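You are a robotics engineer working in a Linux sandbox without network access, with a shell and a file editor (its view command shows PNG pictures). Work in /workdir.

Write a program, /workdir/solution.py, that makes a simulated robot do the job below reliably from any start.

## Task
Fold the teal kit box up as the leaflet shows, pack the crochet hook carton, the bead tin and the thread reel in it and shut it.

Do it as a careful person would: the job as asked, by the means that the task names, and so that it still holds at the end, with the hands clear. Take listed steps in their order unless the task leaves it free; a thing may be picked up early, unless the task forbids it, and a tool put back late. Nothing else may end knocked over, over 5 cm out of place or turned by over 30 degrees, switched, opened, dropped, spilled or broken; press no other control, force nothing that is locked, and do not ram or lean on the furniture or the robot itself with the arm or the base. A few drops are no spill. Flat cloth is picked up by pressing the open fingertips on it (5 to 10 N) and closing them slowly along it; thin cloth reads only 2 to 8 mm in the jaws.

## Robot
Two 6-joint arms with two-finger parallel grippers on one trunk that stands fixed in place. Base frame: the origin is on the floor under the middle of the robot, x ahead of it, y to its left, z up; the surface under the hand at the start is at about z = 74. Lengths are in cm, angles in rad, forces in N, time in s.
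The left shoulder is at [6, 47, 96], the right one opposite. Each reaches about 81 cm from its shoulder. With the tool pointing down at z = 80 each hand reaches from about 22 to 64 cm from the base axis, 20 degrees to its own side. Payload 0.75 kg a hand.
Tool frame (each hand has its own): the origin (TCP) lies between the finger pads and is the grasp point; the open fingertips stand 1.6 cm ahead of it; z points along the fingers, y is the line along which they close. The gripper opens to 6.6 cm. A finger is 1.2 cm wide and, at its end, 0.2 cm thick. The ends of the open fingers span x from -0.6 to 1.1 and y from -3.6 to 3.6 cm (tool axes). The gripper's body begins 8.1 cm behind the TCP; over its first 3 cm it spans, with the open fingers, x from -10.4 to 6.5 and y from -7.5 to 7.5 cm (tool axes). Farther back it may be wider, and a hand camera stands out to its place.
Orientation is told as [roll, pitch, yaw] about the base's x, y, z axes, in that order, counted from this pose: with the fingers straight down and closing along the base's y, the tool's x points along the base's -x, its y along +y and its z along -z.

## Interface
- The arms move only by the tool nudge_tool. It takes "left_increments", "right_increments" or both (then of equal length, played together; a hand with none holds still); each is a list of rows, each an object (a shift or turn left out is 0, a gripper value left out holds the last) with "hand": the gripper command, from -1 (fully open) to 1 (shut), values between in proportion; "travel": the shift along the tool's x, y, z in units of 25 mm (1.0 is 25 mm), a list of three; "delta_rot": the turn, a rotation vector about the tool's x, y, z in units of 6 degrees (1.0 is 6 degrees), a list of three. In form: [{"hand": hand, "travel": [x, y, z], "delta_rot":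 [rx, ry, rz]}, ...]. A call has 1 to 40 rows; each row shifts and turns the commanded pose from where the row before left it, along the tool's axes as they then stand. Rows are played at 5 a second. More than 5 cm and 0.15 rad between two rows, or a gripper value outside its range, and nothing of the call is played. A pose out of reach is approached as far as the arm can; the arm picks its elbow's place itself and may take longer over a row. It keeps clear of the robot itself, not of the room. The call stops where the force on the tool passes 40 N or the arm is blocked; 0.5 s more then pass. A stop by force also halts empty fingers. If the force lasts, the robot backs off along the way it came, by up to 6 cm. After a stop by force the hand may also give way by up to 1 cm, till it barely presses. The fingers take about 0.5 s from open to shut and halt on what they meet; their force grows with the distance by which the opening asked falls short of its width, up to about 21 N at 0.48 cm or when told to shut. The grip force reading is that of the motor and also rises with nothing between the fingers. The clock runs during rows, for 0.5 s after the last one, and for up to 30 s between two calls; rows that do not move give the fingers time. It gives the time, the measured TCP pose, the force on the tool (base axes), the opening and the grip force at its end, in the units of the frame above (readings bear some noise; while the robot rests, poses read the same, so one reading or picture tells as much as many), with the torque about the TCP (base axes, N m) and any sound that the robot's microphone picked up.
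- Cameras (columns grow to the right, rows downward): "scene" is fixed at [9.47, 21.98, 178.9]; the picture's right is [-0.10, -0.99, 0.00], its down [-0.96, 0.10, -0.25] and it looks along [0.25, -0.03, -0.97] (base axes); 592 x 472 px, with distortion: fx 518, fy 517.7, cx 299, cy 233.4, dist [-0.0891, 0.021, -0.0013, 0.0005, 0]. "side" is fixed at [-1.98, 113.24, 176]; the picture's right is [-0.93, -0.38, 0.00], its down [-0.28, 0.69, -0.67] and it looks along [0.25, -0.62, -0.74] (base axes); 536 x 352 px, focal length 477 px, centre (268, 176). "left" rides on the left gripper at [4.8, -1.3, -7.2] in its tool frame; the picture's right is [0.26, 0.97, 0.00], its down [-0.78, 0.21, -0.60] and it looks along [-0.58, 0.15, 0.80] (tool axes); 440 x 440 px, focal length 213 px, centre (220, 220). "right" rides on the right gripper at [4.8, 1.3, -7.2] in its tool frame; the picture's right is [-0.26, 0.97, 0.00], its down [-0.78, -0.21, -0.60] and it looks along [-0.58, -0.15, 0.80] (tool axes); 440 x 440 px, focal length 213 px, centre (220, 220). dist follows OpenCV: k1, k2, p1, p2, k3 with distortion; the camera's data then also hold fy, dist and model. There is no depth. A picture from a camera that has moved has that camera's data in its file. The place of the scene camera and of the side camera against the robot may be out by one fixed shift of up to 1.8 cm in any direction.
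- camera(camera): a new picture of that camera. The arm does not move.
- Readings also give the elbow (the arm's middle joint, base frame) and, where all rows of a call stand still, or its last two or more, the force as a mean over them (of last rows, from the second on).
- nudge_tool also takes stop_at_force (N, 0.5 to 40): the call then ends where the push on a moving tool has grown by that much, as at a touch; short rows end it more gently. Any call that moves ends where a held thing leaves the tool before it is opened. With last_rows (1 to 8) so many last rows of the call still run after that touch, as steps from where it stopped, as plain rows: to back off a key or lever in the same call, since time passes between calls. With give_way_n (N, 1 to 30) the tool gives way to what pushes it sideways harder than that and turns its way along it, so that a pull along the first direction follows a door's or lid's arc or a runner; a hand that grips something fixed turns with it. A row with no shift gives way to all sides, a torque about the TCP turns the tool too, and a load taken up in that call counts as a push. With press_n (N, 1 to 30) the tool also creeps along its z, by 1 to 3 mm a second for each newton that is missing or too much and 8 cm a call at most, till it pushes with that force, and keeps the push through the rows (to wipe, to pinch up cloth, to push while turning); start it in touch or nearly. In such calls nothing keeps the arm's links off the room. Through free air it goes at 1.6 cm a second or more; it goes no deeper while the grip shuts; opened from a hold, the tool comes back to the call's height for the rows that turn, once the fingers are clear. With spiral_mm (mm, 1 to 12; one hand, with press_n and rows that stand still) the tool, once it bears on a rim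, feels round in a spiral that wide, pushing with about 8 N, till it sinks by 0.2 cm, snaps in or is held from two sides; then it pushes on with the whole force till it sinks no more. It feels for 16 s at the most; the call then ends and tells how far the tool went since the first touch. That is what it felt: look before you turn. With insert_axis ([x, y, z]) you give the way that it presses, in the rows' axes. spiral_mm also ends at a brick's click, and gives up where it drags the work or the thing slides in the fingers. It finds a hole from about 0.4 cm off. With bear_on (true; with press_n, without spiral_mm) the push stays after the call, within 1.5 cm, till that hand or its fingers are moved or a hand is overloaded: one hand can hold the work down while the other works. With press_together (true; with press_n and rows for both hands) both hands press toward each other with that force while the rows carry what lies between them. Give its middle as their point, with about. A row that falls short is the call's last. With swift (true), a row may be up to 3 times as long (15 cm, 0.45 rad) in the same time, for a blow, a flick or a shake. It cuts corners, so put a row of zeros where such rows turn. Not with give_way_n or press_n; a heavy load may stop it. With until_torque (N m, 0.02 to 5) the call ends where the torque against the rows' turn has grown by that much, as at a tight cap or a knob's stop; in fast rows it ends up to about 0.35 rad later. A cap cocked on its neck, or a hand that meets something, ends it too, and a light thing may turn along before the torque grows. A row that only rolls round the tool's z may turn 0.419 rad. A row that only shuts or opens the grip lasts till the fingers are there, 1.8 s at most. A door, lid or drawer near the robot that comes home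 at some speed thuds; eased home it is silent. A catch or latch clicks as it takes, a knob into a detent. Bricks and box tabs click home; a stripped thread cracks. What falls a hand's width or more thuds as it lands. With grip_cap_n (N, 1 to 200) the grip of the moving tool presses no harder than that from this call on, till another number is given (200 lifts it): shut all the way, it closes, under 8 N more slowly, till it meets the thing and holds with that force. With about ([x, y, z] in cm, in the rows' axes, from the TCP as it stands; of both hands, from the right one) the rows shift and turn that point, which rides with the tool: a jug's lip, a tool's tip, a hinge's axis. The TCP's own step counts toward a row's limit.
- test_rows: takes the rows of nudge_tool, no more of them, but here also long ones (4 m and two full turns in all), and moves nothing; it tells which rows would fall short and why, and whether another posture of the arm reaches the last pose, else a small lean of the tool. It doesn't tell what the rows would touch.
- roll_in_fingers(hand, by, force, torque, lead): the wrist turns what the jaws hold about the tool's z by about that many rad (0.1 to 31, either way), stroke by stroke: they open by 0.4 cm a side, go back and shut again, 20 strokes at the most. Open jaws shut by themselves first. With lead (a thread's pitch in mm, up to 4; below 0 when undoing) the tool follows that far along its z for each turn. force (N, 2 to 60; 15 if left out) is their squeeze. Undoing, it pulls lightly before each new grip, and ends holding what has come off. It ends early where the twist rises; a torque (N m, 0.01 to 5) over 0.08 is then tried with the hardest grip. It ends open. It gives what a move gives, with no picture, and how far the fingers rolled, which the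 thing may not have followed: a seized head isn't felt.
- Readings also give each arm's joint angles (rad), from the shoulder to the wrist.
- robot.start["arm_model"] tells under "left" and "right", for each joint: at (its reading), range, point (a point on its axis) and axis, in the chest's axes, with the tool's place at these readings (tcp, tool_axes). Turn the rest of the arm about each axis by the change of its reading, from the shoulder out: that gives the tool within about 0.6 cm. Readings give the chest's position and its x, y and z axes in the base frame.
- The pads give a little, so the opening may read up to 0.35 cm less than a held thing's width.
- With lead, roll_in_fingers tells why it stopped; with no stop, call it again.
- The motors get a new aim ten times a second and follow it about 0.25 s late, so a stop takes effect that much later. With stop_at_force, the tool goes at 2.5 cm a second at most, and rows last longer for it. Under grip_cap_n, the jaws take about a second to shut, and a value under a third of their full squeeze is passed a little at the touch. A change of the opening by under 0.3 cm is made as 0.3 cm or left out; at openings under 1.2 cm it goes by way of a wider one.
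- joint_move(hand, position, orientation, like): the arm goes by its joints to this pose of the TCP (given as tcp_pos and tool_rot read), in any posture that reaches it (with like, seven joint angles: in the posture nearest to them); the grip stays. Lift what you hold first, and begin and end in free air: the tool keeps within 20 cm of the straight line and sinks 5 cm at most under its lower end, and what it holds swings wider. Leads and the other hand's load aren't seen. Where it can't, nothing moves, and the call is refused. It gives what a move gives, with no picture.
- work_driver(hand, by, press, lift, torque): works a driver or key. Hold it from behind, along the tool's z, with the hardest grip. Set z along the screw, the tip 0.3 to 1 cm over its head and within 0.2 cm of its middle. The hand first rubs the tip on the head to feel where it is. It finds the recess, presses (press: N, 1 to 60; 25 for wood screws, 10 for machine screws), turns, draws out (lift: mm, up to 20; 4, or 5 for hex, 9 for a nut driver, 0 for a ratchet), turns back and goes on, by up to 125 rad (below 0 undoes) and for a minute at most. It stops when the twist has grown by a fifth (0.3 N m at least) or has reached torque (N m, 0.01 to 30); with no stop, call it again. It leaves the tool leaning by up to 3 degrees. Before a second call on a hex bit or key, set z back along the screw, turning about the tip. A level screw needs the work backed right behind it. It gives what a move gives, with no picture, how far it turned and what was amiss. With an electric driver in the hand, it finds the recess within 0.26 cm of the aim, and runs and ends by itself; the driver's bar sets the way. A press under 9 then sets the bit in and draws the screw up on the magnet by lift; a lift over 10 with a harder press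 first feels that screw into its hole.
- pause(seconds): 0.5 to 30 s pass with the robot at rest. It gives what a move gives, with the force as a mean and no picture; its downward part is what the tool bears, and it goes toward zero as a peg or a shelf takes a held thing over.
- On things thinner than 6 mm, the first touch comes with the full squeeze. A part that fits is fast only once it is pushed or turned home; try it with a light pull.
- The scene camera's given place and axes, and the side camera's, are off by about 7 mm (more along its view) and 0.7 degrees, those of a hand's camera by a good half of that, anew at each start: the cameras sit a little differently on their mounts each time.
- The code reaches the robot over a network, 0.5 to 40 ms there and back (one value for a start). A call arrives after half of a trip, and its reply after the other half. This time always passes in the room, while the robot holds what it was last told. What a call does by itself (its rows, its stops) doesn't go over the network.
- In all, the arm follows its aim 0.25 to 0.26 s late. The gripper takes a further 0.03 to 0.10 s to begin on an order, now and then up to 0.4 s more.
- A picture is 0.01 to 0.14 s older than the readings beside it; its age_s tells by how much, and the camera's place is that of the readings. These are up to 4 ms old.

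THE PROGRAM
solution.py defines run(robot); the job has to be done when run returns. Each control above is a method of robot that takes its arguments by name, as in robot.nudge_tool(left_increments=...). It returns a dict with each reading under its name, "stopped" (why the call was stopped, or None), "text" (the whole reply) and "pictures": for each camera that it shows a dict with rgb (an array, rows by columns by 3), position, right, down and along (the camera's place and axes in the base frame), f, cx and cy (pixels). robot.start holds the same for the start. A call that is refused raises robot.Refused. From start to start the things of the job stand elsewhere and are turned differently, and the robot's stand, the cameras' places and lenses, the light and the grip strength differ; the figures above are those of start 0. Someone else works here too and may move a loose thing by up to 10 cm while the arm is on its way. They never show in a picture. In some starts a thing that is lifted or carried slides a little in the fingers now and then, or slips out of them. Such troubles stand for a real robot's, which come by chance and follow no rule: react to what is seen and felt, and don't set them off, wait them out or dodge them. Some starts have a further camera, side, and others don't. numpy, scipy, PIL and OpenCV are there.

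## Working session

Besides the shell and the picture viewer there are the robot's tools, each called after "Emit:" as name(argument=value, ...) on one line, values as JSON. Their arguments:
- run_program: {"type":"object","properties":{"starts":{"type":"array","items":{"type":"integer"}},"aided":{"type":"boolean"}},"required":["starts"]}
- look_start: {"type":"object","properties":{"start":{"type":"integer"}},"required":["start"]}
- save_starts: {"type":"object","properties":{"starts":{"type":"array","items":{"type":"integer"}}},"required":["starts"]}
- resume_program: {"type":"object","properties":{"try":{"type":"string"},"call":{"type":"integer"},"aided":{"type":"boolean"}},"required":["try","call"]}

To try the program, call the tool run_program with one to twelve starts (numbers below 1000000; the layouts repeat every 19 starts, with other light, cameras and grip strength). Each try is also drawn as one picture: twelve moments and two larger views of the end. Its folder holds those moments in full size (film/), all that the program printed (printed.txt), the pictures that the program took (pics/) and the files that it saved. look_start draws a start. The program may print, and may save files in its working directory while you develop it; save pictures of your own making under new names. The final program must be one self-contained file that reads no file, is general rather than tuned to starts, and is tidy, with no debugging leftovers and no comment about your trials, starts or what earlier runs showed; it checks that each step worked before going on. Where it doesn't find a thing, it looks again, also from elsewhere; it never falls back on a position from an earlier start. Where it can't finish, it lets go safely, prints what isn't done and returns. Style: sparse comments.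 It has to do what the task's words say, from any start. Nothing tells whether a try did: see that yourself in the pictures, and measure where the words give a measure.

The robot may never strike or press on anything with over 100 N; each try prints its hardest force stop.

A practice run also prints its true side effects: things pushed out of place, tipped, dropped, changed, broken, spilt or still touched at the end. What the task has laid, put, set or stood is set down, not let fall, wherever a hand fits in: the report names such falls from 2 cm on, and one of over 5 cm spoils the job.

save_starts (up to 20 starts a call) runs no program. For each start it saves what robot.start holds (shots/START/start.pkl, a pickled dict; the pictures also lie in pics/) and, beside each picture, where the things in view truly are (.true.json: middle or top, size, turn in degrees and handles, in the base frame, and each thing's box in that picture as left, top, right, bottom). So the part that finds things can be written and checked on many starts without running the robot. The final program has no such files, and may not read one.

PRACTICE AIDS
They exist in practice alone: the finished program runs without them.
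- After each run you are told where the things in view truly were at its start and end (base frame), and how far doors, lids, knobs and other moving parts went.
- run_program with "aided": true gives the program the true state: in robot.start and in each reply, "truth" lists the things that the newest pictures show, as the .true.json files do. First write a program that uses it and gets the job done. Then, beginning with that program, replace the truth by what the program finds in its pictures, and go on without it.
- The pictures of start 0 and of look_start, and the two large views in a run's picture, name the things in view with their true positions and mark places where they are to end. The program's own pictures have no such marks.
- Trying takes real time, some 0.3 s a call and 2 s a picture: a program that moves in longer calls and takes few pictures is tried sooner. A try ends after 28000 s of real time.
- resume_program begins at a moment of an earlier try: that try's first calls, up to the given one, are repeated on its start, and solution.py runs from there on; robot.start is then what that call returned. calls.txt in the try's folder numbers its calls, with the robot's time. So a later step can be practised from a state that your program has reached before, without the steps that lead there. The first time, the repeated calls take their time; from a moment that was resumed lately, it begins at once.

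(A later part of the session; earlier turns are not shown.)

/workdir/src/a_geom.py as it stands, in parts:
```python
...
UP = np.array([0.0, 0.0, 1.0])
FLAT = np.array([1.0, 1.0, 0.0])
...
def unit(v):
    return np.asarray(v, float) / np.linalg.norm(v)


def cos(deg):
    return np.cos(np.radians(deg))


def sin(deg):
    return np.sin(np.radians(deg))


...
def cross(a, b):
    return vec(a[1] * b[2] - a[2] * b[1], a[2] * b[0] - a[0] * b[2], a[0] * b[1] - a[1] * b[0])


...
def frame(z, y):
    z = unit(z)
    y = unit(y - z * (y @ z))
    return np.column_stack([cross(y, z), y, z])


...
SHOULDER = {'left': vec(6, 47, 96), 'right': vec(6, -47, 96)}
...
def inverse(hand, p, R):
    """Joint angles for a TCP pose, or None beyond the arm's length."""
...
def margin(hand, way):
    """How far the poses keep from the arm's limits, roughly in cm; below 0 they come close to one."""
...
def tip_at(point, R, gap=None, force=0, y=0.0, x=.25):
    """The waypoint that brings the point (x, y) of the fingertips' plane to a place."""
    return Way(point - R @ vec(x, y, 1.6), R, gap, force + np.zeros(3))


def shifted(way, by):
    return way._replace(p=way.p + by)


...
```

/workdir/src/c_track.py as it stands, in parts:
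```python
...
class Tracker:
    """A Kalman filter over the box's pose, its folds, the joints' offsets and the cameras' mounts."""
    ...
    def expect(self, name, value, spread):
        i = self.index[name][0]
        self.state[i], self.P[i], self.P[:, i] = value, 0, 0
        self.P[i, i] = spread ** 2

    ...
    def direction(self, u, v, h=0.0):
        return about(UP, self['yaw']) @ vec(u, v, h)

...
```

View /workdir/runs/051_start16/film.png

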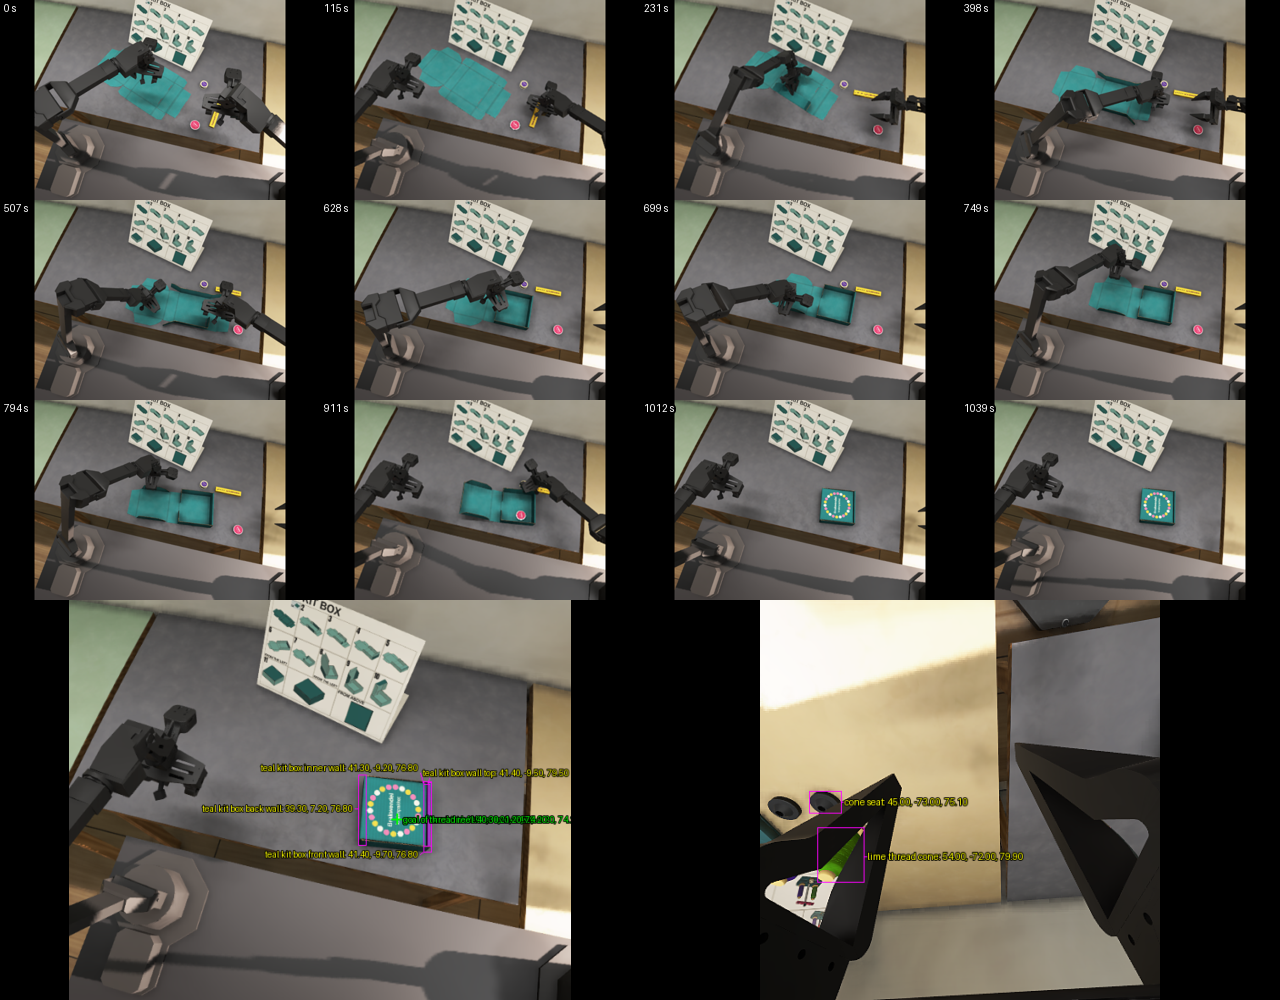

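```bash
cd /workdir; awk '/== 6/,0' runs/051_start4/trace.txt | grep -v "\. travel" | cut -c1-170 | head -42; echo; awk '/== 6/,/== 7/' runs/051_start16/trace.txt | grep -v "\. travel" | cut -c1-170 | head -42
```

```text
275 == 6 fold the front ears
275 hold_down 0 21 20
277   . hold_down  L7 (-0.24 21.28 0.22) g0.00/23 F[5, -3, 21] iw=30 ns=88 nbe=-32 fs=83 fw=1 fbe=-5 box [39.4, 0.7, 74.1] 0.0 t0
279   SEE sr q0.02 0.00 1 (39.4 0.0 -0) d(0.15 -0.18 -0.1) nfe -34~3[-32] 
279 twist_ear -1
280   MISS right [ 0.54 -0.45 -0.08] 1.2
281   . twist_ear  R2 (-10.75 -11.40 3.45) g4.00/0 F[2, 3, 5] iw=30 ns=88 nfe=-32 fw=1 fbe=-5 box [39.4, 0.7, 74.1] 0.0 t0
282   . twist_ear  R1 (-10.95 -11.30 3.40) g0.09/29 F[0, 0, 4] iw=30 ns=88 nfe=-34 fw=1 fbe=-5 box [39.4, 0.7, 74.1] 0.0 t0
283   . twist_ear  R34 (-4.99 -8.02 4.05) g0.09/29 F[-5, -7, 1] iw=30 bw=-3 l=3 ns=83 nfe=88 fw=1 fbe=-5 box [39.3, 0.7, 74.3] 0.0 t0
284   . twist_ear  R10 (-6.19 -10.71 3.74) g2.49/0 F[9, 12, -6] iw=30 ns=84 nfe=46 fw=1 fbe=-5 box [39.2, 0.7, 74.1] 0.0 t0
285   . twist_ear  R6 (-6.44 -10.71 12.66) g6.58/0 F[0, -2, -7] iw=30 ns=84 nfe=46 nbe=-32 fw=1 fbe=-5 box [39.2, 0.7, 74.1] 0.0 t0
287   SEE sr q0.02 0.01 2 (39.2 0.1 -0) d(0.20 -0.09 -0.4) ns 86~1[84] nfe 46~2[46] 
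287 twist_ear -1
289   . twist_ear  R2 (-6.26 -11.01 3.68) g3.99/0 F[2, 3, 4] iw=30 ns=84 nfe=46 fw=1 fbe=-5 box [39.2, 0.7, 74.1] 0.0 t0
290   . twist_ear  R1 (-6.17 -10.89 3.65) g0.11/29 F[-1, 1, 2] iw=30 bw=-2 l=1 ns=84 nfe=43 fw=1 fbe=-5 box [39.2, 0.7, 74.2] 0.0 t0
291   . twist_ear  R34 (-7.76 -4.16 3.75) g0.09/29 F[4, 9, 1] fw=1 bw=-6 l=5 ns=83 nfe=160 nbe=-32 fw=1 fbe=-5 box [39.1, 0.7, 74.3] -1.0 t1
292   . twist_ear  R14 (-5.16 -8.38 3.57) g2.49/0 F[9, 13, -5] fw=1 iw=30 bw=-1 l=1 ns=84 nfe=87 fw=1 fbe=-5 box [39.1, 0.7, 74.1] -1.0 t0
293   . twist_ear  R6 (-4.98 -8.62 12.53) g6.58/0 F[-1, -1, -8] fw=1 iw=30 bw=-1 l=1 ns=84 nfe=87 nbe=-32 fw=1 fbe=-5 box [39.1, 0.7, 74.1] -1.0 t0
295   SEE sr q0.03 0.00 2 (39.1 0.1 -0) d(0.20 -0.06 0.6) ns 86~1[84] nfe 89~2[87] 
295 twist_ear 1
297   . twist_ear  R2 (9.10 -12.04 3.48) g3.99/0 F[4, 3, 4] fw=1 iw=30 bw=-1 l=1 fs=83 fw=1 ffe=-5 fbe=-5 box [39.1, 0.7, 74.1] -1.0 t0
298   . twist_ear  R1 (9.06 -12.16 3.22) g0.09/29 F[-11, -8, 4] fw=1 iw=30 bw=-2 l=2 fs=89 fw=1 ffe=-7 fbe=-5 box [39.1, 0.7, 74.2] -1.0 t0
299   . twist_ear  R34 (4.87 -8.04 3.74) g0.09/29 F[-17, -15, 2] fw=1 iw=30 nfe=87 fs=84 fw=1 ffe=90 box [39.1, 0.7, 74.1] 0.0 t0
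300   . twist_ear  R10 (6.36 -11.09 3.48) g2.49/0 F[9, 9, -6] fw=1 iw=30 nfe=87 fs=84 fw=1 ffe=47 box [39.1, 0.7, 74.1] 0.0 t0
301   . twist_ear  R6 (6.52 -11.22 12.62) g6.58/0 F[-2, -1, -8] fw=1 iw=30 nbe=-32 fw=1 ffe=47 fbe=-5 box [39.1, 0.7, 74.1] 0.0 t0
303   SEE sr q0.02 0.00 2 (39.1 0.1 -0) d(0.17 -0.08 -0.1) fs 85~1[84] ffe 47~1[47] 
303 twist_ear 1
305   . twist_ear  R2 (6.10 -10.76 3.54) g3.99/0 F[4, 3, 4] fw=1 iw=30 nfe=87 fs=84 fw=1 ffe=47 box [39.1, 0.7, 74.1] 0.0 t0
306   . twist_ear  R1 (6.05 -10.76 3.49) g0.09/29 F[4, 2, 6] fw=1 iw=30 nfe=87 fs=84 fw=1 ffe=47 box [39.1, 0.7, 74.1] 0.0 t0
307   . twist_ear  R21 (4.91 -8.05 3.83) g0.09/29 F[-14, -14, 1] fw=1 iw=30 bw=-2 l=2 nfe=87 fs=84 fw=1 ffe=90 box [39.1, 0.7, 74.3] 0.0 t0
308   . twist_ear  R10 (5.96 -10.79 3.48) g2.49/0 F[17, 13, -5] iw=30 nfe=87 fs=84 fw=1 ffe=49 box [39.1, 0.8, 74.1] 0.0 t0
309   . twist_ear  R6 (6.01 -10.94 12.40) g6.58/0 F[-2, -1, -6] iw=30 nbe=-32 fw=1 ffe=49 fbe=-5 box [39.1, 0.8, 74.1] 0.0 t0
311   SEE sr q0.02 0.00 1 (39.1 0.1 -0) d(0.15 -0.16 -0.0) fs 84~1[84] ffe 50~1[49] 
311 twist_ear 1
313   . twist_ear  R2 (5.91 -10.62 4.03) g3.99/0 F[4, 3, 4] iw=30 nfe=87 fs=84 fw=1 ffe=49 box [39.1, 0.8, 74.1] 0.0 t0
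314   . twist_ear  R1 (5.94 -10.61 3.95) g0.09/29 F[3, 3, 8] iw=30 nfe=87 fs=84 fw=1 ffe=50 box [39.1, 0.8, 74.1] 0.0 t0
315   . twist_ear  R21 (4.91 -8.09 4.18) g0.09/29 F[-16, -13, 2] iw=30 bw=-2 l=2 nfe=87 fs=84 fw=1 ffe=90 box [39.1, 0.8, 74.2] 0.0 t0
316   . twist_ear  R10 (6.10 -11.08 3.79) g2.49/0 F[11, 10, -5] iw=30 nfe=87 fs=84 fw=1 ffe=51 box [39.1, 0.8, 74.1] 0.0 t0
317   . twist_ear  R6 (6.21 -11.18 12.81) g6.58/0 F[-1, -1, -8] iw=30 nbe=-32 fw=1 ffe=51 fbe=-5 box [39.1, 0.8, 74.1] 0.0 t0
319   SEE sr q0.02 0.00 0 (39.0 0.2 0) d(0.11 -0.15 0.0) fs 84~1[84] ffe 51~2[51] 
319 twist_ear 1
321   . twist_ear  R2 (6.01 -10.69 3.82) g3.99/0 F[4, 3, 4] iw=30 nfe=87 fs=84 fw=1 ffe=51 box [39.1, 0.8, 74.1] 0.0 t0

275 == 6 fold the front ears
275 hold_down 0 21 20
277   . hold_down  L7 (-0.43 21.31 0.22) g0.00/20 F[4, -6, 17] t=2 iw=27 ns=89 nbe=-31 fs=88 fbe=-20 box [39.1, 0.6, 74.1] 0.0 t0
279   SEE sr q0.02 0.00 0 (38.6 -0.1 -0) d(-0.22 -0.01 -0.0) nfe -32~2[-31] 
279 twist_ear -1
280   MISS right [ 0.38 -0.52 -0.45] 1.2
281   . twist_ear  R2 (-10.54 -11.71 3.64) g3.99/0 F[2, 2, 6] t=2 iw=27 ns=89 nfe=-31 nbe=-31 box [39.0, 0.6, 74.1] 0.0 t0
282   . twist_ear  R1 (-10.73 -11.59 3.54) g0.09/25 F[1, 2, 8] t=2 iw=27 ns=89 nfe=-31 nbe=-31 box [39.0, 0.6, 74.1] 0.0 t0
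283   . twist_ear  R34 (-4.91 -8.05 4.15) g0.09/25 F[-4, -7, 2] t=2 iw=27 bw=-3 l=2 ns=84 nfe=89 nbe=-31 box [38.9, 0.7, 74.3] 0.0 t0
284   . twist_ear  R10 (-6.11 -11.04 3.76) g2.49/0 F[9, 11, -5] t=2 iw=27 bw=-1 l=1 ns=84 nfe=46 nbe=-31 box [38.9, 0.7, 74.1] 0.0 t0
285   . twist_ear  R6 (-6.12 -10.82 12.64) g6.60/0 F[1, 0, -8] t=2 iw=27 bw=-1 l=1 nfe=46 nbe=-31 fbe=-20 box [38.9, 0.7, 74.1] 0.0 t0
287   SEE sr q0.03 0.00 3 (38.5 -0.0 -0) d(-0.16 -0.04 -0.3) ns 85~1[84] nfe 46~1[46] 
287 twist_ear -1
289   . twist_ear  R2 (-6.33 -10.87 3.86) g3.99/0 F[1, 2, 4] t=2 iw=27 bw=-1 l=1 ns=84 nfe=46 nbe=-31 box [38.9, 0.7, 74.1] 0.0 t0
290   . twist_ear  R1 (-6.28 -10.90 3.75) g0.12/25 F[-3, -2, 2] t=2 iw=27 bw=-2 l=2 ns=84 nfe=43 nbe=-31 box [38.8, 0.7, 74.2] 0.0 t0
291   . twist_ear  R34 (-7.68 -4.43 3.68) g0.09/25 F[4, 7, 2] fw=1 t=2 bw=-2 l=2 ns=84 nfe=160 nbe=-31 fbe=-20 box [38.8, 0.7, 74.2] 0.0 t1
292   . twist_ear  R14 (-4.99 -8.61 3.81) g2.49/0 F[8, 12, -6] fw=1 t=2 iw=27 bw=-1 l=1 ns=85 nfe=87 nbe=-31 box [38.8, 0.7, 74.1] 0.0 t0
293   . twist_ear  R6 (-4.74 -8.50 12.80) g6.60/0 F[1, 1, -8] fw=1 iw=27 bw=-1 l=1 ns=85 nfe=87 nbe=-31 fbe=-20 box [38.8, 0.7, 74.1] 0.0 t0
295   SEE sr q0.05 0.00 1 (38.4 0.1 -0) d(-0.15 0.07 -0.2) ns 88~1[85] nfe 88~2[87] 
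295 twist_ear 1
297   . twist_ear  R2 (9.91 -12.06 3.67) g3.99/0 F[3, 2, 4] fw=1 t=2 iw=27 bw=-1 l=1 nbe=-31 fs=88 ffe=-20 box [38.8, 0.7, 74.1] 0.0 t0
298   . twist_ear  R1 (9.92 -12.11 3.48) g0.09/24 F[-7, -4, 4] fw=1 t=2 iw=27 bw=-3 l=2 nbe=-31 fs=90 ffe=-18 box [38.8, 0.7, 74.2] 0.0 t1
299   . twist_ear  R36 (7.50 -4.34 3.85) g0.09/25 F[9, 10, -5] fw=1 t=2 bw=-7 l=5 nfe=87 nbe=-31 fs=84 ffe=160 box [38.7, 0.7, 74.4] 0.0 t2
300   . twist_ear  R14 (5.08 -8.53 3.56) g2.52/0 F[12, 15, -4] fw=1 t=2 iw=27 nfe=87 fs=89 ffe=87 box [38.9, 0.7, 74.1] 0.0 t0
301   . twist_ear  R6 (5.15 -8.55 12.64) g6.60/0 F[0, -1, -6] fw=1 nfe=87 nbe=-31 fs=89 ffe=87 fbe=-20 box [38.9, 0.7, 74.1] 0.0 t0
303   SEE sr q0.02 0.00 2 (38.5 0.1 -0) d(-0.16 0.11 -0.1) nfe 88~2[87] fs 90~1[89] ffe 88~1[87] 
305   .   L9 (0.10 20.52 8.40) g0.00/20 F[0, 1, -8] t=2 iw=27 ns=85 nbe=-31 fs=89 fbe=-20 box [38.9, 0.7, 74.1] 0.0 t0
305 -- calls 30 fw=1 t=2 iw=27 ns=85 nfe=87 nbe=-31 fs=89 ffe=87 fbe=-20 box [38.9, 0.7, 74.1] 0.0 t0
305 == 7 lock the front wall
```

```bash
cd /workdir && cat core.py | head -20; cat > t_f.py <<'E'
from core import *
B=Tracker()
for x in (37,38,38.5,39,40):
  for y in (0,-1.5):
    B.expect('x',x,0);B.expect('y',y,0)
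    out=''
    for end,first in ((1,-30),(1,-5),(1,47),(-1,-32),(-1,46)):
        outward, ahead, hinge = B.direction(end, 0), B.direction(0, -1), B.point(8.6 * end, -8.3, .08)
        def pose(wall, fold, flip, lean, gap=None):
            upward, inward = outward * cos(wall) + UP * sin(wall), UP * cos(wall) - outward * sin(wall)
            along = ahead * cos(fold) + inward * sin(fold)
            point = hinge + 3.5 * upward + 3.8 * along
            slant = np.tan(np.radians(lean)) * (along @ unit((SHOULDER['right'] - point) * FLAT))
            return tip_at(point, frame(-upward - slant * along, flip * cross(upward, along)), gap)
        best=None
        for flip in (1,-1):
            for lean in (0,10,20,30):
                way=[shifted(pose(85, fold, flip,lean), np.interp(fold, (30, 90), (.6, 0)) * UP) for fold in np.linspace(first,162,14)]
                q=[inverse('right',p,R) for p,R,*_ in way]
                if any(a is None for a in q): continue
                q=np.array(q)
                if np.abs(np.diff(q[:,5])).max()>2: continue
                m=margin('right',way); reach=max(np.linalg.norm(p-20*R[:,2]-SHOULDER['right']) for p,R,*_ in way)
                if best is None or m>best[0]: best=(m,flip,lean,reach,q[0,5],q[-1,5],q[:,1].max())
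        out+=' | %d,%d '%(end,first)+('m%.1f l%d r%.1f q %.1f %.1f'%(best[0],best[2],best[3],best[4],best[5]) if best else 'none')
    print(x,y,out)
E
python3 t_f.py | cut -c1-250
```

```text
import glob,pickle,json
for f in sorted(glob.glob('/workdir/src/[a-z]_*.py')): exec(compile(open(f).read(),f,'exec'))
R0=np.diag([-1.,1,-1])
def R_of(rpy): return Rotation.from_euler('xyz',rpy).as_matrix()@R0
import data
def pic_of(d):
    a=d['cam']; return Picture(a,d['pic'],inverse(a,vec(*d['r'][a+'_tcp_pos']),R_of(d['r'][a+'_tool_rot'])) if a in SHOULDER else None)
def new_tracker():
    T=Tracker()
    T.mounts={'left':(vec(4.8,-1.3,-7.2),np.array([[.2564,.9666,0],[-.7757,.206,-.5965],[-.5766,.1527,.8026]])),'right':(vec(4.8,1.3,-7.2),np.array([[-.2564,.9666,0],[-.7757,-.206,-.5965],[-.5766,-.1527,.8026]]))}
    for a,(p,R) in T.mounts.items(): u,_,v=np.linalg.svd(R); T.mounts[a]=p,u@v
    return T
def overlay(T,p,k=2):
    m=cv2.resize(T.expected(p),None,fx=k,fy=k,interpolation=cv2.INTER_LINEAR)>.5; im=cv2.resize(p.rgb[...,::-1],None,fx=k,fy=k,interpolation=cv2.INTER_CUBIC)
    im[m^(cv2.erode(m.astype(np.uint8),np.ones((3,3)))>0)]=(0,0,255); return im
np.set_printoptions(linewidth=200,suppress=True)
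37 0  | 1,-30 m0.2 l30 r57.1 q -1.5 1.9 | 1,-5 m0.2 l30 r57.1 q -1.3 1.9 | 1,47 m0.2 l30 r57.1 q -0.1 1.9 | -1,-32 m-2.2 l30 r43.9 q -0.9 -0.5 | -1,46 m5.2 l0 r47.8 q 1.8 -0.1
37 -1.5  | 1,-30 m1.0 l20 r56.3 q -1.5 1.9 | 1,-5 m1.0 l20 r56.3 q -1.2 1.9 | 1,47 m1.0 l20 r56.3 q -0.1 1.9 | -1,-32 m-2.1 l30 r42.5 q -0.7 -0.7 | -1,46 m4.9 l0 r46.5 q 1.8 -0.1
38 0  | 1,-30 m-0.5 l30 r57.8 q -1.5 1.9 | 1,-5 m-0.5 l30 r57.8 q -1.3 1.9 | 1,47 m-0.6 l30 r57.9 q -0.1 1.9 | -1,-32 none | -1,46 m5.3 l0 r48.3 q 1.8 -0.1
38 -1.5  | 1,-30 m0.4 l30 r56.9 q -1.5 1.8 | 1,-5 m0.5 l30 r56.8 q -1.3 1.8 | 1,47 m0.4 l30 r56.9 q -0.2 1.8 | -1,-32 m-2.0 l30 r43.0 q -0.7 -0.8 | -1,46 m5.0 l0 r47.0 q 1.8 -0.1
38.5 0  | 1,-30 m-0.9 l30 r58.2 q -1.5 1.9 | 1,-5 m-0.8 l30 r58.1 q -1.3 1.9 | 1,47 m-1.0 l30 r58.3 q -0.2 1.9 | -1,-32 none | -1,46 m5.4 l0 r48.5 q 1.8 -0.1
38.5 -1.5  | 1,-30 m0.1 l30 r57.2 q -1.5 1.8 | 1,-5 m0.1 l30 r57.2 q -1.3 1.8 | 1,47 m0.0 l30 r57.3 q -0.2 1.8 | -1,-32 m-1.9 l30 r43.2 q -0.7 -0.8 | -1,46 m5.1 l0 r47.2 q 1.8 -0.1
39 0  | 1,-30 m-1.3 l30 r58.6 q -1.5 1.9 | 1,-5 m-1.2 l30 r58.5 q -1.3 1.9 | 1,47 m-1.3 l30 r58.6 q -0.2 1.9 | -1,-32 none | -1,46 m5.4 l0 r48.8 q 1.8 -0.1
39 -1.5  | 1,-30 m-0.3 l30 r57.6 q -1.5 1.8 | 1,-5 m-0.3 l30 r57.6 q -1.3 1.8 | 1,47 m-0.4 l30 r57.7 q -0.2 1.8 | -1,-32 m-1.9 l30 r43.5 q -0.7 -0.8 | -1,46 m5.1 l0 r47.5 q 1.8 -0.1
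40 0  | 1,-30 m-2.1 l30 r59.4 q -1.5 1.9 | 1,-5 m-2.0 l30 r59.3 q -1.2 1.9 | 1,47 m-2.1 l30 r59.4 q -0.2 1.9 | -1,-32 none | -1,46 m5.5 l0 r49.3 q 1.8 -0.2
40 -1.5  | 1,-30 m-1.1 l30 r58.4 q -1.5 1.8 | 1,-5 m-1.1 l30 r58.4 q -1.3 1.8 | 1,47 m-1.1 l30 r58.4 q -0.2 1.8 | -1,-32 m-2.0 l30 r44.0 q -0.6 -0.8 | -1,46 m5.2 l0 r48.0 q 1.8 -0.2
```

```bash
cd /workdir && awk '/== 7/,0' runs/051_start16/trace.txt | grep -v "\. travel" | grep -v "\. lever_up" | cut -c1-175 | head -170
```

```text
305 == 7 lock the front wall
305 slide_box [38.5, 0.0] 1.5
305 hold_down -2 6 30 180 -38
307   . hold_down  L7 (-1.88 5.82 0.34) g0.00/19 F[8, -14, 17] ns=85 nfe=87 nbe=-31 fs=89 ffe=87 fbe=-20 box [38.9, 0.8, 74.1] 0.0 t0
309   SEE sr q0.02 0.00 0 (38.4 0.2 -0) d(-0.22 0.09 -0.3) iw 26~3[27] nfe 88~2[87] 
309 roll_front_over
311   . roll_front_over  R26 (4.94 -8.03 6.02) g4.68/1 F[-9, -6, 6] fw=75 t=14 iw=61 ns=85 nfe=88 nbe=-31 fs=88 ffe=88 fbe=-20 box [38.8, 1.0, 74.1] 0.0 t0
312   . roll_front_over  R9 (5.01 -7.42 4.41) g3.42/1 F[-10, -10, 4] fw=82 t=14 iw=104 ns=88 nfe=89 nbe=-31 fs=88 ffe=89 fbe=-20 box [38.8, 1.0, 74.1] 0.0 t0
313   . roll_front_over  R4 (4.87 -7.49 2.61) g2.01/2 F[-12, -10, 4] fw=90 t=15 iw=140 ns=90 nfe=90 nbe=-31 fs=90 ffe=90 fbe=-20 box [38.8, 1.0, 74.1] 0.0 t0
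314   . roll_front_over  R4 (4.81 -7.96 2.31) g0.57/8 F[7, 7, 2] fw=90 t=54 iw=126 ns=90 nfe=90 nbe=-31 fs=90 ffe=90 fbe=-20 box [38.8, 1.0, 74.1] 0.0 t0 >> stopped in row 4 (
315   . roll_front_over  R1 (4.79 -7.98 2.30) g0.57/8 F[15, 15, 2] fw=90 t=54 iw=125 ns=90 nfe=90 nbe=-31 fs=90 ffe=90 fbe=-20 box [38.8, 1.0, 74.1] 0.0 t0
316   . roll_front_over  R3 (4.75 -8.03 2.29) g0.54/12 F[14, 16, 2] fw=90 t=54 iw=125 ns=90 nfe=90 nbe=-31 fs=90 ffe=90 fbe=-20 box [38.8, 1.0, 74.1] 0.0 t0
316 press_home
317   . press_home  L40 (-6.09 -6.37 12.80) g0.00/20 F[0, 0, 4] fw=90 t=55 iw=125 bw=-1 ns=90 nfe=90 nbe=-31 fs=90 ffe=90 fbe=-20 box [38.7, 0.9, 74.2] 0.0 t0
318   . press_home  L4 (-3.90 -9.07 11.21) g0.00/20 F[-5, 14, 2] fw=90 t=55 iw=125 bw=-1 ns=90 nfe=90 nbe=-31 fs=90 ffe=90 fbe=-20 box [38.7, 0.9, 74.2] 0.0 t0
318   MISS left [ 1.53 -0.94  4.  ] 4.5
319   . press_home  L4 (-5.10 -8.37 6.14) g0.00/20 F[-2, 4, 5] fw=90 t=55 iw=125 bw=-1 ns=90 nfe=90 nbe=-31 fs=90 ffe=90 fbe=-20 box [38.7, 0.9, 74.2] 0.0 t0
320   . press_home  L3 (-5.27 -8.13 6.02) g0.00/20 F[7, -15, 14] fw=90 t=55 iw=124 ns=90 nfe=90 nbe=-31 fs=90 ffe=90 fbe=-20 box [38.7, 0.8, 74.1] 0.0 t0
321   . press_home  L2 (-5.41 -7.94 5.95) g0.00/20 F[7, -11, 20] fw=90 t=64 iw=116 ns=90 nfe=90 nbe=-31 fs=90 ffe=90 fbe=-20 box [38.7, 0.9, 74.1] 0.0 t0
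322   . press_home  L2 (-5.56 -7.80 5.75) g0.00/19 F[13, -24, 26] fw=90 t=88 iw=92 ns=90 nfe=90 nbe=-31 fs=90 ffe=90 fbe=-20 box [38.6, 0.9, 74.1] 0.0 t0 >> heard: click, clic
323   . press_home  L12 (-10.35 -1.43 8.94) g0.00/20 F[3, -13, -6] fw=90 t=89 iw=92 ns=90 nfe=90 nbe=-31 fs=90 ffe=90 fbe=-20 box [38.6, 0.9, 74.1] 0.0 t0
324   .   R7 (4.63 -8.27 9.17) g2.97/0 F[-1, -1, -7] fw=90 t=87 iw=92 ns=90 nfe=90 nbe=-31 fs=90 ffe=90 fbe=-20 box [38.6, 0.9, 74.1] 0.0 t0
328   SEE sr q0.02 0.00 1 (38.1 0.4 -1) d(-0.19 0.13 -0.5)  
328 -- calls 23 fw=90 t=87 iw=92 ns=90 nfe=90 nbe=-31 fs=90 ffe=90 fbe=-20 box [38.6, 0.9, 74.1] 0.0 t0
328 == 8 fold the back ears
328 bear_on_front
330   . bear_on_front  R8 (-0.23 -6.83 5.63) g4.02/0 F[-4, -14, 28] fw=91 t=96 iw=85 ns=90 nfe=90 nbe=-31 fs=90 ffe=90 fbe=-20 box [38.6, 1.0, 74.1] 0.0 t0
333   SEE sl q0.01 0.00 1 (38.1 0.4 -1) d(-0.25 0.09 -0.8) nbe -29~3[-31] fbe -20~2[-20] 
333 sweep_ear 1
335   . sweep_ear  L31 (5.15 10.00 8.07) g0.00/20 F[-1, 0, -8] fw=90 t=96 iw=84 ns=90 nfe=90 fs=90 ffe=90 fbe=92 box [38.6, 1.1, 74.1] 0.0 t0
338   SEE sl q0.01 0.00 1 (38.1 0.5 -1) d(-0.27 0.11 -0.8) nbe -29~2[-31] fbe 89~3[92] 
338 sweep_ear -1
340   . sweep_ear  L31 (-4.62 9.83 8.12) g0.00/20 F[0, 0, -7] fw=90 t=96 iw=84 ns=90 nfe=90 nbe=88 fs=90 ffe=90 fbe=92 box [38.6, 1.2, 74.1] 0.0 t0
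343   SEE sl q0.01 0.00 1 (38.1 0.6 -1) d(-0.25 0.02 -1.1) nbe 85~4[88] fbe 89~2[92] 
344   .   R8 (-0.07 -11.29 6.66) g3.99/0 F[7, 6, -9] fw=90 t=95 iw=84 ns=90 nfe=90 nbe=88 fs=90 ffe=90 fbe=92 box [38.5, 0.5, 74.1] 0.0 t0
344 -- calls 16 fw=90 t=95 iw=84 ns=90 nfe=90 nbe=88 fs=90 ffe=90 fbe=92 box [38.5, 0.5, 74.1] 0.0 t0
344 == 9 fold the wings
344 slide_box [38.5, 0.0] 1.8
348   SEE slr q0.02 0.00 1 (38.0 -0.1 -1) d(-0.21 0.09 -0.9) nbe 85~3[88] fbe 90~2[92] 
348 lever_up near wing
364   SEE slr q0.01 0.00 1 (38.1 -0.5 -2) d(-0.20 0.03 -0.6) nw 12~5[17] nbe 85~2[88] fbe 90~2[92] 
368   SEE slr q0.01 0.00 1 (38.1 -0.5 -2) d(-0.18 0.06 -0.6) nw 11~3[17] nbe 85~2[88] fbe 90~2[92] 
368 lever_up near wing
377   SEE slr q0.01 0.00 1 (38.9 -0.6 -2) d(-0.27 0.05 -0.9) nw 37~2[36] nbe 85~2[88] 
377 lever_up near wing
388   SEE slr q0.02 0.00 2 (39.5 -0.8 -2) d(-0.28 0.16 -1.1) nw 75~4[79] nbe 84~2[88] 
392   SEE slr q0.02 0.00 1 (39.6 -0.8 -2) d(-0.24 0.14 -1.1) nw 79~1[79] nbe 84~2[88] 
392 overbend near wing 1.3
394   . overbend  L11 (-7.79 23.50 0.08) g6.57/0 F[0, -3, 17] fw=90 t=95 fl=1 ns=90 nw=79 nbe=88 fs=90 fw=1 fbe=92 box [40.1, -0.2, 74.1] -1.0 t0
395   . overbend  L23 (-4.14 23.92 0.49) g1.11/0 F[-14, 6, 24] fw=90 t=95 ns=90 nw=161 nbe=88 fs=90 fw=1 fbe=92 box [41.0, -0.2, 74.1] -3.0 t0
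396   . overbend  L15 (-7.50 23.35 7.38) g6.60/0 F[0, -1, -8] fw=90 t=95 ns=90 nw=90 nbe=88 fs=90 fw=1 fbe=92 box [41.2, -0.4, 74.1] -2.0 t0
399   SEE slr q0.01 0.00 3 (40.7 -1.0 -3) d(-0.19 0.07 -0.7) nw 88~1[90] nbe 85~2[88] 
402   SEE slr q0.01 0.00 1 (40.8 -0.9 -3) d(-0.15 0.12 -0.6)  
402 lever_up far wing
413   SEE slr q0.02 0.00 3 (40.6 -1.1 -2) d(-0.29 0.01 -1.4) fw -4~3[6] NET fw
413 lever_up far wing
424   SEE slr q0.01 0.00 3 (40.6 -1.1 -1) d(-0.27 0.03 -1.2) fw 2~5[15] 
428   SEE slr q0.02 0.00 3 (40.7 -1.1 -1) d(-0.24 0.05 -1.1) fw 8~3[15] 
428 lever_up far wing
441   SEE slr q0.02 0.00 3 (40.5 -1.2 -0) d(-0.33 -0.02 -1.1) fw 31~2[28] 
441 lever_up far wing
452   SEE slr q0.02 0.00 4 (40.0 -0.9 0) d(-0.32 0.01 -0.8) fw 78~1[77] 
452 overbend far wing 1.3
454   . overbend  L11 (7.38 23.76 0.02) g6.48/0 F[8, -5, 16] t=95 fl=1 ns=90 nw=89 nbe=88 fs=90 fw=77 fbe=91 box [40.5, -0.1, 74.1] 1.0 t0
455   . overbend  L23 (4.71 23.87 0.63) g1.26/0 F[6, 0, 16] t=95 fl=1 ns=90 nw=89 nfe=90 nbe=88 fs=90 fw=140 fbe=91 box [40.2, -0.2, 74.1] 5.0 t0
456   . overbend  L15 (7.92 23.61 7.41) g6.57/0 F[0, 0, -7] t=95 fl=1 ns=90 nw=89 nbe=88 fs=90 fw=80 fbe=91 box [40.0, -0.3, 74.1] 5.0 t0
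459   SEE slr q0.02 0.00 5 (39.5 -0.9 4) d(-0.25 0.02 -1.2) fw 81~1[80] 
459 overbend far wing 1.05
461   . overbend  L11 (7.64 23.66 0.05) g6.45/0 F[13, -8, 17] t=95 fl=1 ns=90 nw=89 nbe=88 fs=90 fw=80 fbe=91 box [40.0, -0.3, 74.1] 5.0 t0
462   . overbend  L23 (7.22 23.71 0.07) g5.49/0 F[-8, 4, -1] t=94 fl=1 ns=90 nw=89 nfe=90 nbe=88 fs=90 fw=80 fbe=91 box [40.2, -0.3, 74.1] 5.0 t0 >> stopped in row 1 (left han
463   . overbend  L26 (4.95 23.73 0.57) g0.96/20 F[6, 2, 17] t=94 fl=1 ns=90 nw=89 nfe=90 nbe=88 fs=90 fw=156 fbe=91 box [39.6, -0.3, 74.1] 6.0 t0
464   . overbend  L15 (7.86 23.55 7.43) g6.60/0 F[0, 0, -6] t=94 fl=1 ns=90 nw=89 nbe=88 fs=90 fw=87 fbe=91 box [39.3, -0.5, 74.1] 6.0 t0
467   SEE slr q0.02 0.00 3 (38.8 -1.1 5) d(-0.27 0.09 -1.1) fw 88~1[87] 
467 -- calls 123 fw=90 t=94 iw=85 fl=1 ns=90 nw=89 nfe=90 nbe=88 fs=90 fw=87 ffe=90 fbe=91 box [39.3, -0.5, 74.1] 6.0 t0
467 == 10 fold the flap
470   SEE slr q0.02 0.00 2 (38.8 -1.1 5) d(-0.27 0.09 -1.0)  
470 lever_up flap
480   SEE slr q0.02 0.01 5 (40.0 -1.7 6) d(-0.30 -0.01 -1.2) fl 12~4[22] NET fl
480 lever_up flap
492   SEE slr q0.02 0.00 4 (40.2 -2.2 7) d(-0.15 -0.01 -0.2) fl 77~1[79] 
492 -- calls 25 fw=90 t=94 iw=85 fl=79 ns=90 nw=89 nfe=90 nbe=88 fs=90 fw=87 ffe=90 fbe=91 box [40.6, -1.5, 74.1] 7.0 t0
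492 == 11 raise the back wall
493   MISS left [-0.43 -0.19 -0.56] 0.9
493 bear_on_front
495   . bear_on_front  R8 (-0.25 -6.97 5.62) g3.81/0 F[6, -5, 24] fw=90 t=96 iw=84 fl=79 ns=90 nfe=90 nbe=88 fs=90 ffe=90 fbe=91 box [40.6, -1.5, 74.1] 7.0 t0
498   SEE sl q0.01 0.00 1 (40.1 -2.2 7) d(-0.24 -0.02 -0.5)  
500   .   L2 (0.49 30.61 2.75) g3.51/0 F[1, -2, 5] fw=90 t=96 iw=84 fl=79 ns=90 nw=89 nfe=90 fs=90 fw=87 ffe=90 box [40.5, -1.5, 74.1] 7.0 t0
501   .   L1 (0.32 30.46 2.60) g0.12/15 F[-3, -1, 5] fw=90 t=96 iw=84 fl=88 ns=90 nw=89 nfe=90 fs=90 fw=87 ffe=90 box [40.4, -1.5, 74.1] 7.0 t0
502   .   L31 (0.41 28.22 10.42) g0.12/15 F[8, -10, -4] fw=90 t=96 iw=84 l=6 fl=82 ns=90 nw=89 nfe=90 fs=90 fw=87 ffe=90 box [40.4, -1.4, 74.1] 7.0 t0
503   .   L5 (0.46 28.38 16.40) g4.02/0 F[1, 0, -8] fw=90 t=96 iw=84 l=6 fl=80 ns=90 nw=89 nfe=90 fs=90 fw=87 ffe=90 box [40.4, -1.4, 74.1] 7.0 t0
504   .   R8 (-0.14 -10.94 7.25) g3.99/0 F[11, 6, -9] fw=90 t=95 iw=84 l=6 fl=80 ns=90 nw=89 nfe=90 fs=90 fw=87 ffe=90 box [40.4, -1.4, 74.1] 7.0 t0
509   SEE slr q0.02 0.00 2 (39.9 -2.1 6) d(-0.23 -0.03 -0.9) bw 15~2[16] l 8~2[6] fl 78~1[80] 
509 -- calls 17 fw=90 t=95 iw=84 bw=16 l=6 fl=80 ns=90 nw=89 nfe=90 nbe=88 fs=90 fw=87 ffe=90 fbe=91 box [40.4, -1.4, 74.1] 7.0 t0
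509 == 12 pack the things
510 carry right tin Spot(xy=array([36.31324998, -4.38746324]), heading=6.1061124036023005)
512   THINGS r tin [ 33.  -24.1] h18 [-0.4 -0.5]
514   . carry  R3 (-9.39 -21.37 0.40) g6.57/0 F[-1, -3, 5] fw=90 t=95 iw=84 l=6 fl=80 ns=90 nw=89 nfe=90 nbe=88 fs=90 ffe=90 box [40.4, -1.4, 74.1] 7.0 t0
515   . carry  R1 (-9.34 -21.42 0.31) g0.00/19 F[-5, -4, 3] fw=90 t=95 iw=84 l=6 fl=80 ns=90 nw=89 nfe=90 nbe=88 fs=90 ffe=90 box [40.4, -1.4, 74.1] 7.0 t0
516   . carry  R1 (-9.41 -21.34 0.32) g5.88/0 F[-2, -1, 4] fw=90 t=95 iw=84 l=6 fl=80 ns=90 nw=89 nfe=90 nbe=88 fs=90 ffe=90 box [40.4, -1.4, 74.1] 7.0 t0
517   . carry  R5 (-8.99 -21.03 7.31) g5.88/0 F[1, 0, -8] fw=90 t=95 iw=84 l=6 fl=80 ns=90 nw=89 nfe=90 nbe=88 fs=90 ffe=90 box [40.4, -1.4, 74.1] 7.0 t0
517 SETBACK carry the tin did not stay in the grip
518   .   L3 (-6.66 47.90 22.16) g6.60/0 F[8, -2, 1] fw=90 t=95 iw=84 l=6 fl=80 ns=90 nw=89 nfe=90 nbe=88 fs=90 ffe=90 box [40.4, -1.4, 74.1] 7.0 t0
519   .   R3 (-8.98 -20.68 8.27) g6.57/0 F[1, 0, -9] fw=90 t=95 iw=84 l=6 fl=80 ns=90 nw=89 nfe=90 nbe=88 fs=90 ffe=90 box [40.4, -1.4, 74.1] 7.0 t0
519 carry right tin Spot(xy=array([36.31324998, -4.38746324]), heading=6.1061124036023005)
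521   THINGS r tin [ 29.8 -31.4] h14 [-0.5 -0.5]
523   THINGS r tin [ 29.8 -31.4] h45 [-0.5 -0.5]
525   . carry  R3 (-13.11 -28.18 0.51) g6.57/0 F[1, 2, 6] fw=90 t=95 iw=84 l=6 fl=80 ns=90 nw=89 nfe=90 fs=90 fw=87 ffe=90 box [40.4, -1.4, 74.1] 7.0 t0
526   . carry  R1 (-13.04 -28.24 0.43) g4.77/12 F[0, 0, 6] fw=90 t=95 iw=84 l=6 fl=80 ns=90 nw=89 nfe=90 fs=90 fw=87 ffe=90 box [40.4, -1.4, 74.1] 7.0 t0
527   . carry  R24 (-3.78 -1.84 3.05) g4.77/12 F[1, 2, 4] fw=90 t=95 iw=84 bw=16 ns=90 nw=89 nfe=90 nbe=88 fs=90 ffe=90 fbe=91 box [40.4, -1.4, 74.1] 7.0 t0
528   . carry  R4 (-3.91 -1.90 0.61) g4.77/12 F[-2, -1, 6] fw=90 t=95 iw=84 bw=16 ns=90 nw=89 nfe=90 nbe=88 fs=90 ffe=90 fbe=91 box [40.4, -1.4, 74.1] 7.0 t0
529   . carry  R1 (-3.86 -1.88 0.38) g5.88/0 F[1, 3, 5] fw=90 t=95 iw=84 bw=16 l=6 ns=90 nfe=90 nbe=88 fs=90 ffe=90 fbe=91 box [40.4, -1.4, 74.1] 7.0 t0
530   . carry  R5 (-3.75 -1.83 7.37) g5.88/0 F[1, -1, -8] fw=90 t=95 iw=84 bw=16 ns=90 nw=89 nfe=90 nbe=88 fs=90 ffe=90 fbe=91 box [40.4, -1.4, 74.1] 7.0 t0
532   THINGS r tin [36.3 -4.4] h90 [-0.3 -0.5]
532 carry right reel Spot(xy=array([43.89140618, -3.77791543]), heading=6.1061124036023005)
534   THINGS r reel [54.  -3.5] h45 [-0.5 -0.6]
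536   . carry  R3 (14.82 -2.60 2.17) g6.12/0 F[-9, -9, 11] fw=90 t=95 iw=84 bw=16 fl=80 ns=90 nfe=90 nbe=88 fs=90 ffe=90 fbe=91 box [40.4, -1.4, 74.1] 7.0 t0
537   . carry  R1 (14.76 -2.57 1.61) g3.99/12 F[2, 0, 8] fw=90 t=95 iw=84 bw=16 fl=80 ns=90 nfe=90 nbe=88 fs=91 ffe=90 fbe=91 box [40.3, -1.5, 74.1] 7.0 t0
538   . carry  R18 (3.92 -2.17 3.99) g3.99/12 F[0, 0, 5] fw=90 t=95 iw=84 bw=16 ns=90 nfe=90 nbe=88 fs=91 fw=87 ffe=90 fbe=91 box [40.1, -1.6, 74.1] 6.0 t0
539   . carry  R4 (3.80 -2.13 1.90) g3.99/12 F[-8, -11, 7] fw=90 t=95 iw=84 bw=16 ns=90 nfe=90 nbe=88 fs=91 fw=87 ffe=90 fbe=91 box [40.1, -1.6, 74.1] 6.0 t0
540   . carry  R1 (3.83 -2.03 1.80) g5.19/0 F[-5, -7, 5] fw=90 t=95 iw=84 bw=16 ns=90 nfe=90 nbe=88 fs=91 fw=87 ffe=90 fbe=91 box [40.1, -1.6, 74.1] 6.0 t0
541   . carry  R4 (3.97 -2.00 7.54) g5.19/0 F[2, 2, -8] fw=90 t=95 iw=84 bw=16 ns=90 nfe=90 nbe=88 fs=91 fw=87 ffe=90 fbe=91 box [40.1, -1.6, 74.1] 6.0 t0
543   THINGS r reel [43. -4.] h45 [-0.3 -0.6]
543 carry right reel Spot(xy=array([43.89140618, -3.77791543]), heading=6.1061124036023005)
545   THINGS r reel [43. -4.] h135 [-0.3 -0.6]
547   . carry  R3 (2.93 -2.37 0.29) g6.21/0 F[3, 3, 2] fw=90 t=95 iw=84 bw=16 l=6 ns=90 nfe=90 nbe=88 fs=91 ffe=90 fbe=91 box [40.1, -1.6, 74.1] 6.0 t0
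548   . carry  R1 (2.84 -2.50 0.20) g4.11/12 F[-11, -11, 2] fw=90 t=95 iw=84 bw=16 l=6 ns=90 nfe=90 nbe=88 fs=91 ffe=90 fbe=91 box [40.1, -1.6, 74.1] 6.0 t0
549   . carry  R16 (3.59 -2.08 2.81) g4.11/12 F[1, 4, 4] fw=90 t=95 iw=84 bw=16 ns=90 nfe=90 nbe=88 fs=91 fw=87 ffe=90 fbe=91 box [40.1, -1.6, 74.1] 6.0 t0
550   . carry  R4 (3.52 -2.21 0.20) g4.11/12 F[-12, -13, 8] fw=90 t=95 iw=84 bw=16 l=6 ns=90 nfe=90 nbe=88 fs=91 ffe=90 fbe=91 box [40.1, -1.6, 74.1] 6.0 t0
551   . carry  R1 (3.62 -2.19 0.15) g5.19/0 F[-11, -13, 6] fw=90 t=95 iw=84 bw=16 l=6 ns=90 nfe=90 nbe=88 fs=91 ffe=90 fbe=91 box [40.1, -1.5, 74.1] 6.0 t0
552   . carry  R5 (3.70 -1.97 7.26) g5.19/0 F[0, 2, -7] fw=90 t=95 iw=84 bw=16 ns=90 nfe=90 nbe=88 fs=91 fw=87 ffe=90 fbe=91 box [40.1, -1.5, 74.1] 6.0 t0
554   THINGS r reel [43.8 -3.8] h135 [-0.4 -0.5]
554 carry right carton Spot(xy=array([39.46410719,  1.88327028]), heading=6.1061124036023005)
556   THINGS r carton [ 53.  -17.2] h90 [-0.4 -0.6]
558   . carry  R3 (11.35 -16.60 0.33) g4.59/0 F[-12, -6, 4] fw=90 t=95 iw=84 bw=16 fl=79 ns=90 nfe=90 nbe=88 fs=91 ffe=90 fbe=91 box [40.1, -1.5, 74.1] 6.0 t0
559   . carry  R1 (11.58 -16.39 0.31) g2.52/12 F[-2, -1, 3] fw=90 t=95 iw=84 bw=16 fl=79 ns=90 nfe=90 nbe=88 fs=91 ffe=90 fbe=91 box [40.1, -1.5, 74.1] 6.0 t0
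560   . carry  R24 (0.06 3.95 2.58) g2.49/12 F[-1, -1, 4] fw=90 t=95 iw=84 bw=16 l=6 ns=90 nfe=90 nbe=88 fs=91 ffe=90 fbe=91 box [40.1, -1.5, 74.1] 6.0 t0
561   . carry  R4 (-0.11 4.27 0.74) g2.52/12 F[-10, -15, 8] fw=90 t=95 iw=84 bw=16 l=6 ns=90 nfe=90 nbe=88 fs=91 ffe=90 fbe=91 box [40.2, -1.3, 74.1] 6.0 t0
562   . carry  R1 (-0.01 4.52 0.71) g3.60/0 F[2, 4, 4] fw=90 t=95 iw=84 bw=16 l=6 ns=90 nfe=90 nbe=88 fs=91 ffe=90 fbe=91 box [40.2, -1.3, 74.1] 6.0 t0
563   . carry  R5 (-0.07 4.19 7.22) g3.60/0 F[0, 0, -7] fw=90 t=95 iw=84 bw=16 l=6 ns=90 nfe=90 nbe=88 fs=91 ffe=90 fbe=91 box [40.2, -1.3, 74.1] 6.0 t0
565   THINGS r carton [39.9  2.1] h7 [ 0.2 -0.6]
565 -- calls 56 fw=90 t=95 iw=84 bw=16 l=6 fl=79 ns=90 nw=89 nfe=90 nbe=88 fs=91 fw=87 ffe=90 fbe=91 box [40.2, -1.3, 74.1] 6.0 t0
565 == 13 shut the lid
565 bear_on_front
567   . bear_on_front  R8 (-0.04 -6.75 5.58) g3.90/0 F[4, -6, 25] fw=90 t=96 iw=84 bw=16 fl=79 ns=90 nfe=90 nbe=88 fs=91 ffe=90 fbe=91 box [40.2, -1.3, 74.1] 6.0 t0
570   SEE sl q0.19 0.00 2 (39.7 -2.0 5) d(-0.25 0.01 -0.9) l 7~1[6] 
570 bring_lid_over
572   . bring_lid_over  L40 (-0.09 2.79 13.22) g0.00/17 F[-7, 8, 5] fw=90 t=96 iw=84 bw=90 l=38 fl=79 nw=89 nfe=90 fs=91 fw=88 ffe=90 box [40.1, -1.2, 74.1] 6.0 t0
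573   . bring_lid_over  L3 (-0.05 1.34 10.45) g0.00/18 F[-7, 8, 5] fw=90 t=96 iw=84 bw=90 l=57 fl=79 nw=89 nfe=90 fw=89 ffe=90 fbe=91 box [40.1, -1.2, 74.1] 6.0 t0
573 tuck_flap
574   . tuck_flap  L4 (-0.04 1.04 9.70) g0.00/17 F[-8, 11, 11] fw=90 t=96 iw=84 bw=90 l=62 fl=79 nw=89 nfe=90 fw=89 ffe=90 fbe=91 box [40.1, -1.2, 74.1] 6.0 t0
575   . tuck_flap  R8 (0.22 -10.97 6.91) g3.99/0 F[10, 5, -9] fw=90 t=95 iw=84 bw=90 l=63 fl=72 nw=89 nfe=90 fw=89 ffe=90 fbe=91 box [40.4, -1.3, 74.1] 7.0 t0
576   . tuck_flap  R2 (-0.27 -12.42 10.46) g3.99/0 F[10, 5, -8] fw=90 t=95 iw=84 bw=90 l=63 fl=72 nw=89 nfe=90 fs=91 fw=89 fbe=91 box [40.4, -1.3, 74.1] 7.0 t0
577   . tuck_flap  L2 (-0.00 1.00 8.69) g0.00/18 F[-3, 4, 5] fw=90 t=95 iw=84 bw=90 l=68 fl=72 nw=89 nbe=90 fs=91 fw=89 fbe=91 box [40.4, -1.3, 74.1] 7.0 t0
579   SEE sr q0.16 0.07 7 (40.1 -2.0 7) d(-0.06 -0.01 -0.5) l 71~0[68] fl 77~2[72] 
580   . tuck_flap  R11 (0.23 -6.95 8.04) g3.99/0 F[-8, -7, 4] fw=90 t=95 iw=84 bw=90 l=69 fl=113 nw=89 nfe=90 fw=89 ffe=90 fbe=91 box [40.4, -1.3, 74.1] 7.0 t0
581   . tuck_flap  L4 (-0.43 1.10 6.84) g0.00/18 F[-6, 6, 6] R4 (-0.02 -7.70 5.98) g3.99/0 F[2, 2, 5] fw=90 t=95 iw=84 bw=87 l=85 fl=92 nw=89 nfe=90 fw=89 ffe=90 fbe=90 box [4
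582   . tuck_flap  R5 (-0.08 -14.07 11.49) g3.99/0 F[11, 5, -7] t=95 iw=84 bw=87 l=85 fl=92 ns=90 nw=89 nbe=90 fs=91 fw=89 fbe=90 box [40.4, -1.3, 74.1] 7.0 t0
583   . tuck_flap  L4 (-0.51 1.16 5.59) g0.00/18 F[-6, 6, 5] t=95 iw=84 bw=88 l=94 fl=86 ns=90 nw=89 nbe=90 fs=91 fw=88 fbe=90 box [40.4, -1.3, 74.1] 7.0 t0
584   . tuck_flap  L6 (-0.58 5.20 15.44) g0.00/18 F[9, -8, -7] fw=90 t=95 iw=84 bw=88 l=94 fl=86 nfe=90 nbe=90 fw=88 ffe=90 fbe=90 box [40.4, -1.3, 74.1] 7.0 t0
588   SEE sr q0.18 0.00 1 (39.9 -1.8 7) d(-0.22 0.16 -0.4) bw 89~2[88] l 92~4[94] fl 88~3[86] 
591   BLIND sr q0.23 0.00 5 (39.9 -1.8 7) d(-0.22 0.16 -0.4) bw 89~2[88] l 92~4[94] fl 88~3[86] 
591   BLIND sr q0.23 0.00 2 (39.9 -1.8 7) d(-0.22 0.16 -0.4) fw 90~10[90] t 93~10[95] iw 87~10[84] bw 89~10[88] l 92~11[94] fl 88~10[86] ns 90~10[90] nw 88~10[89] nfe 90~10[90
594   BLIND sr q0.21 0.02 14 (39.9 -1.8 7) d(-0.22 0.16 -0.4) fw 90~10[90] t 93~10[95] iw 87~10[84] bw 89~10[88] l 92~11[94] fl 88~10[86] ns 90~10[90] nw 88~10[89] nfe 90~10[9
594   BLIND sr q0.21 0.04 20 (39.9 -1.8 7) d(-0.22 0.16 -0.4) fw 90~14[90] t 93~14[95] iw 87~14[84] bw 89~14[88] l 92~15[94] fl 88~14[86] ns 90~14[90] nw 88~14[89] nfe 90~14[9
597   SEE sr q0.18 0.00 7 (40.3 -1.9 7) d(0.19 0.11 0.2) fw 89~2[90] t 94~11[95] iw 88~11[84] bw 90~2[88] l 98~3[94] fl 79~6[86] ns 87~1[90] nw 84~4[89] nfe 90~4[90] nbe 82~4[
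597 -- calls 32 fw=90 t=95 iw=84 bw=88 l=94 fl=86 ns=90 nw=89 nfe=90 nbe=90 fs=91 fw=88 ffe=90 fbe=90 box [40.4, -1.3, 74.1] 7.0 t0
```

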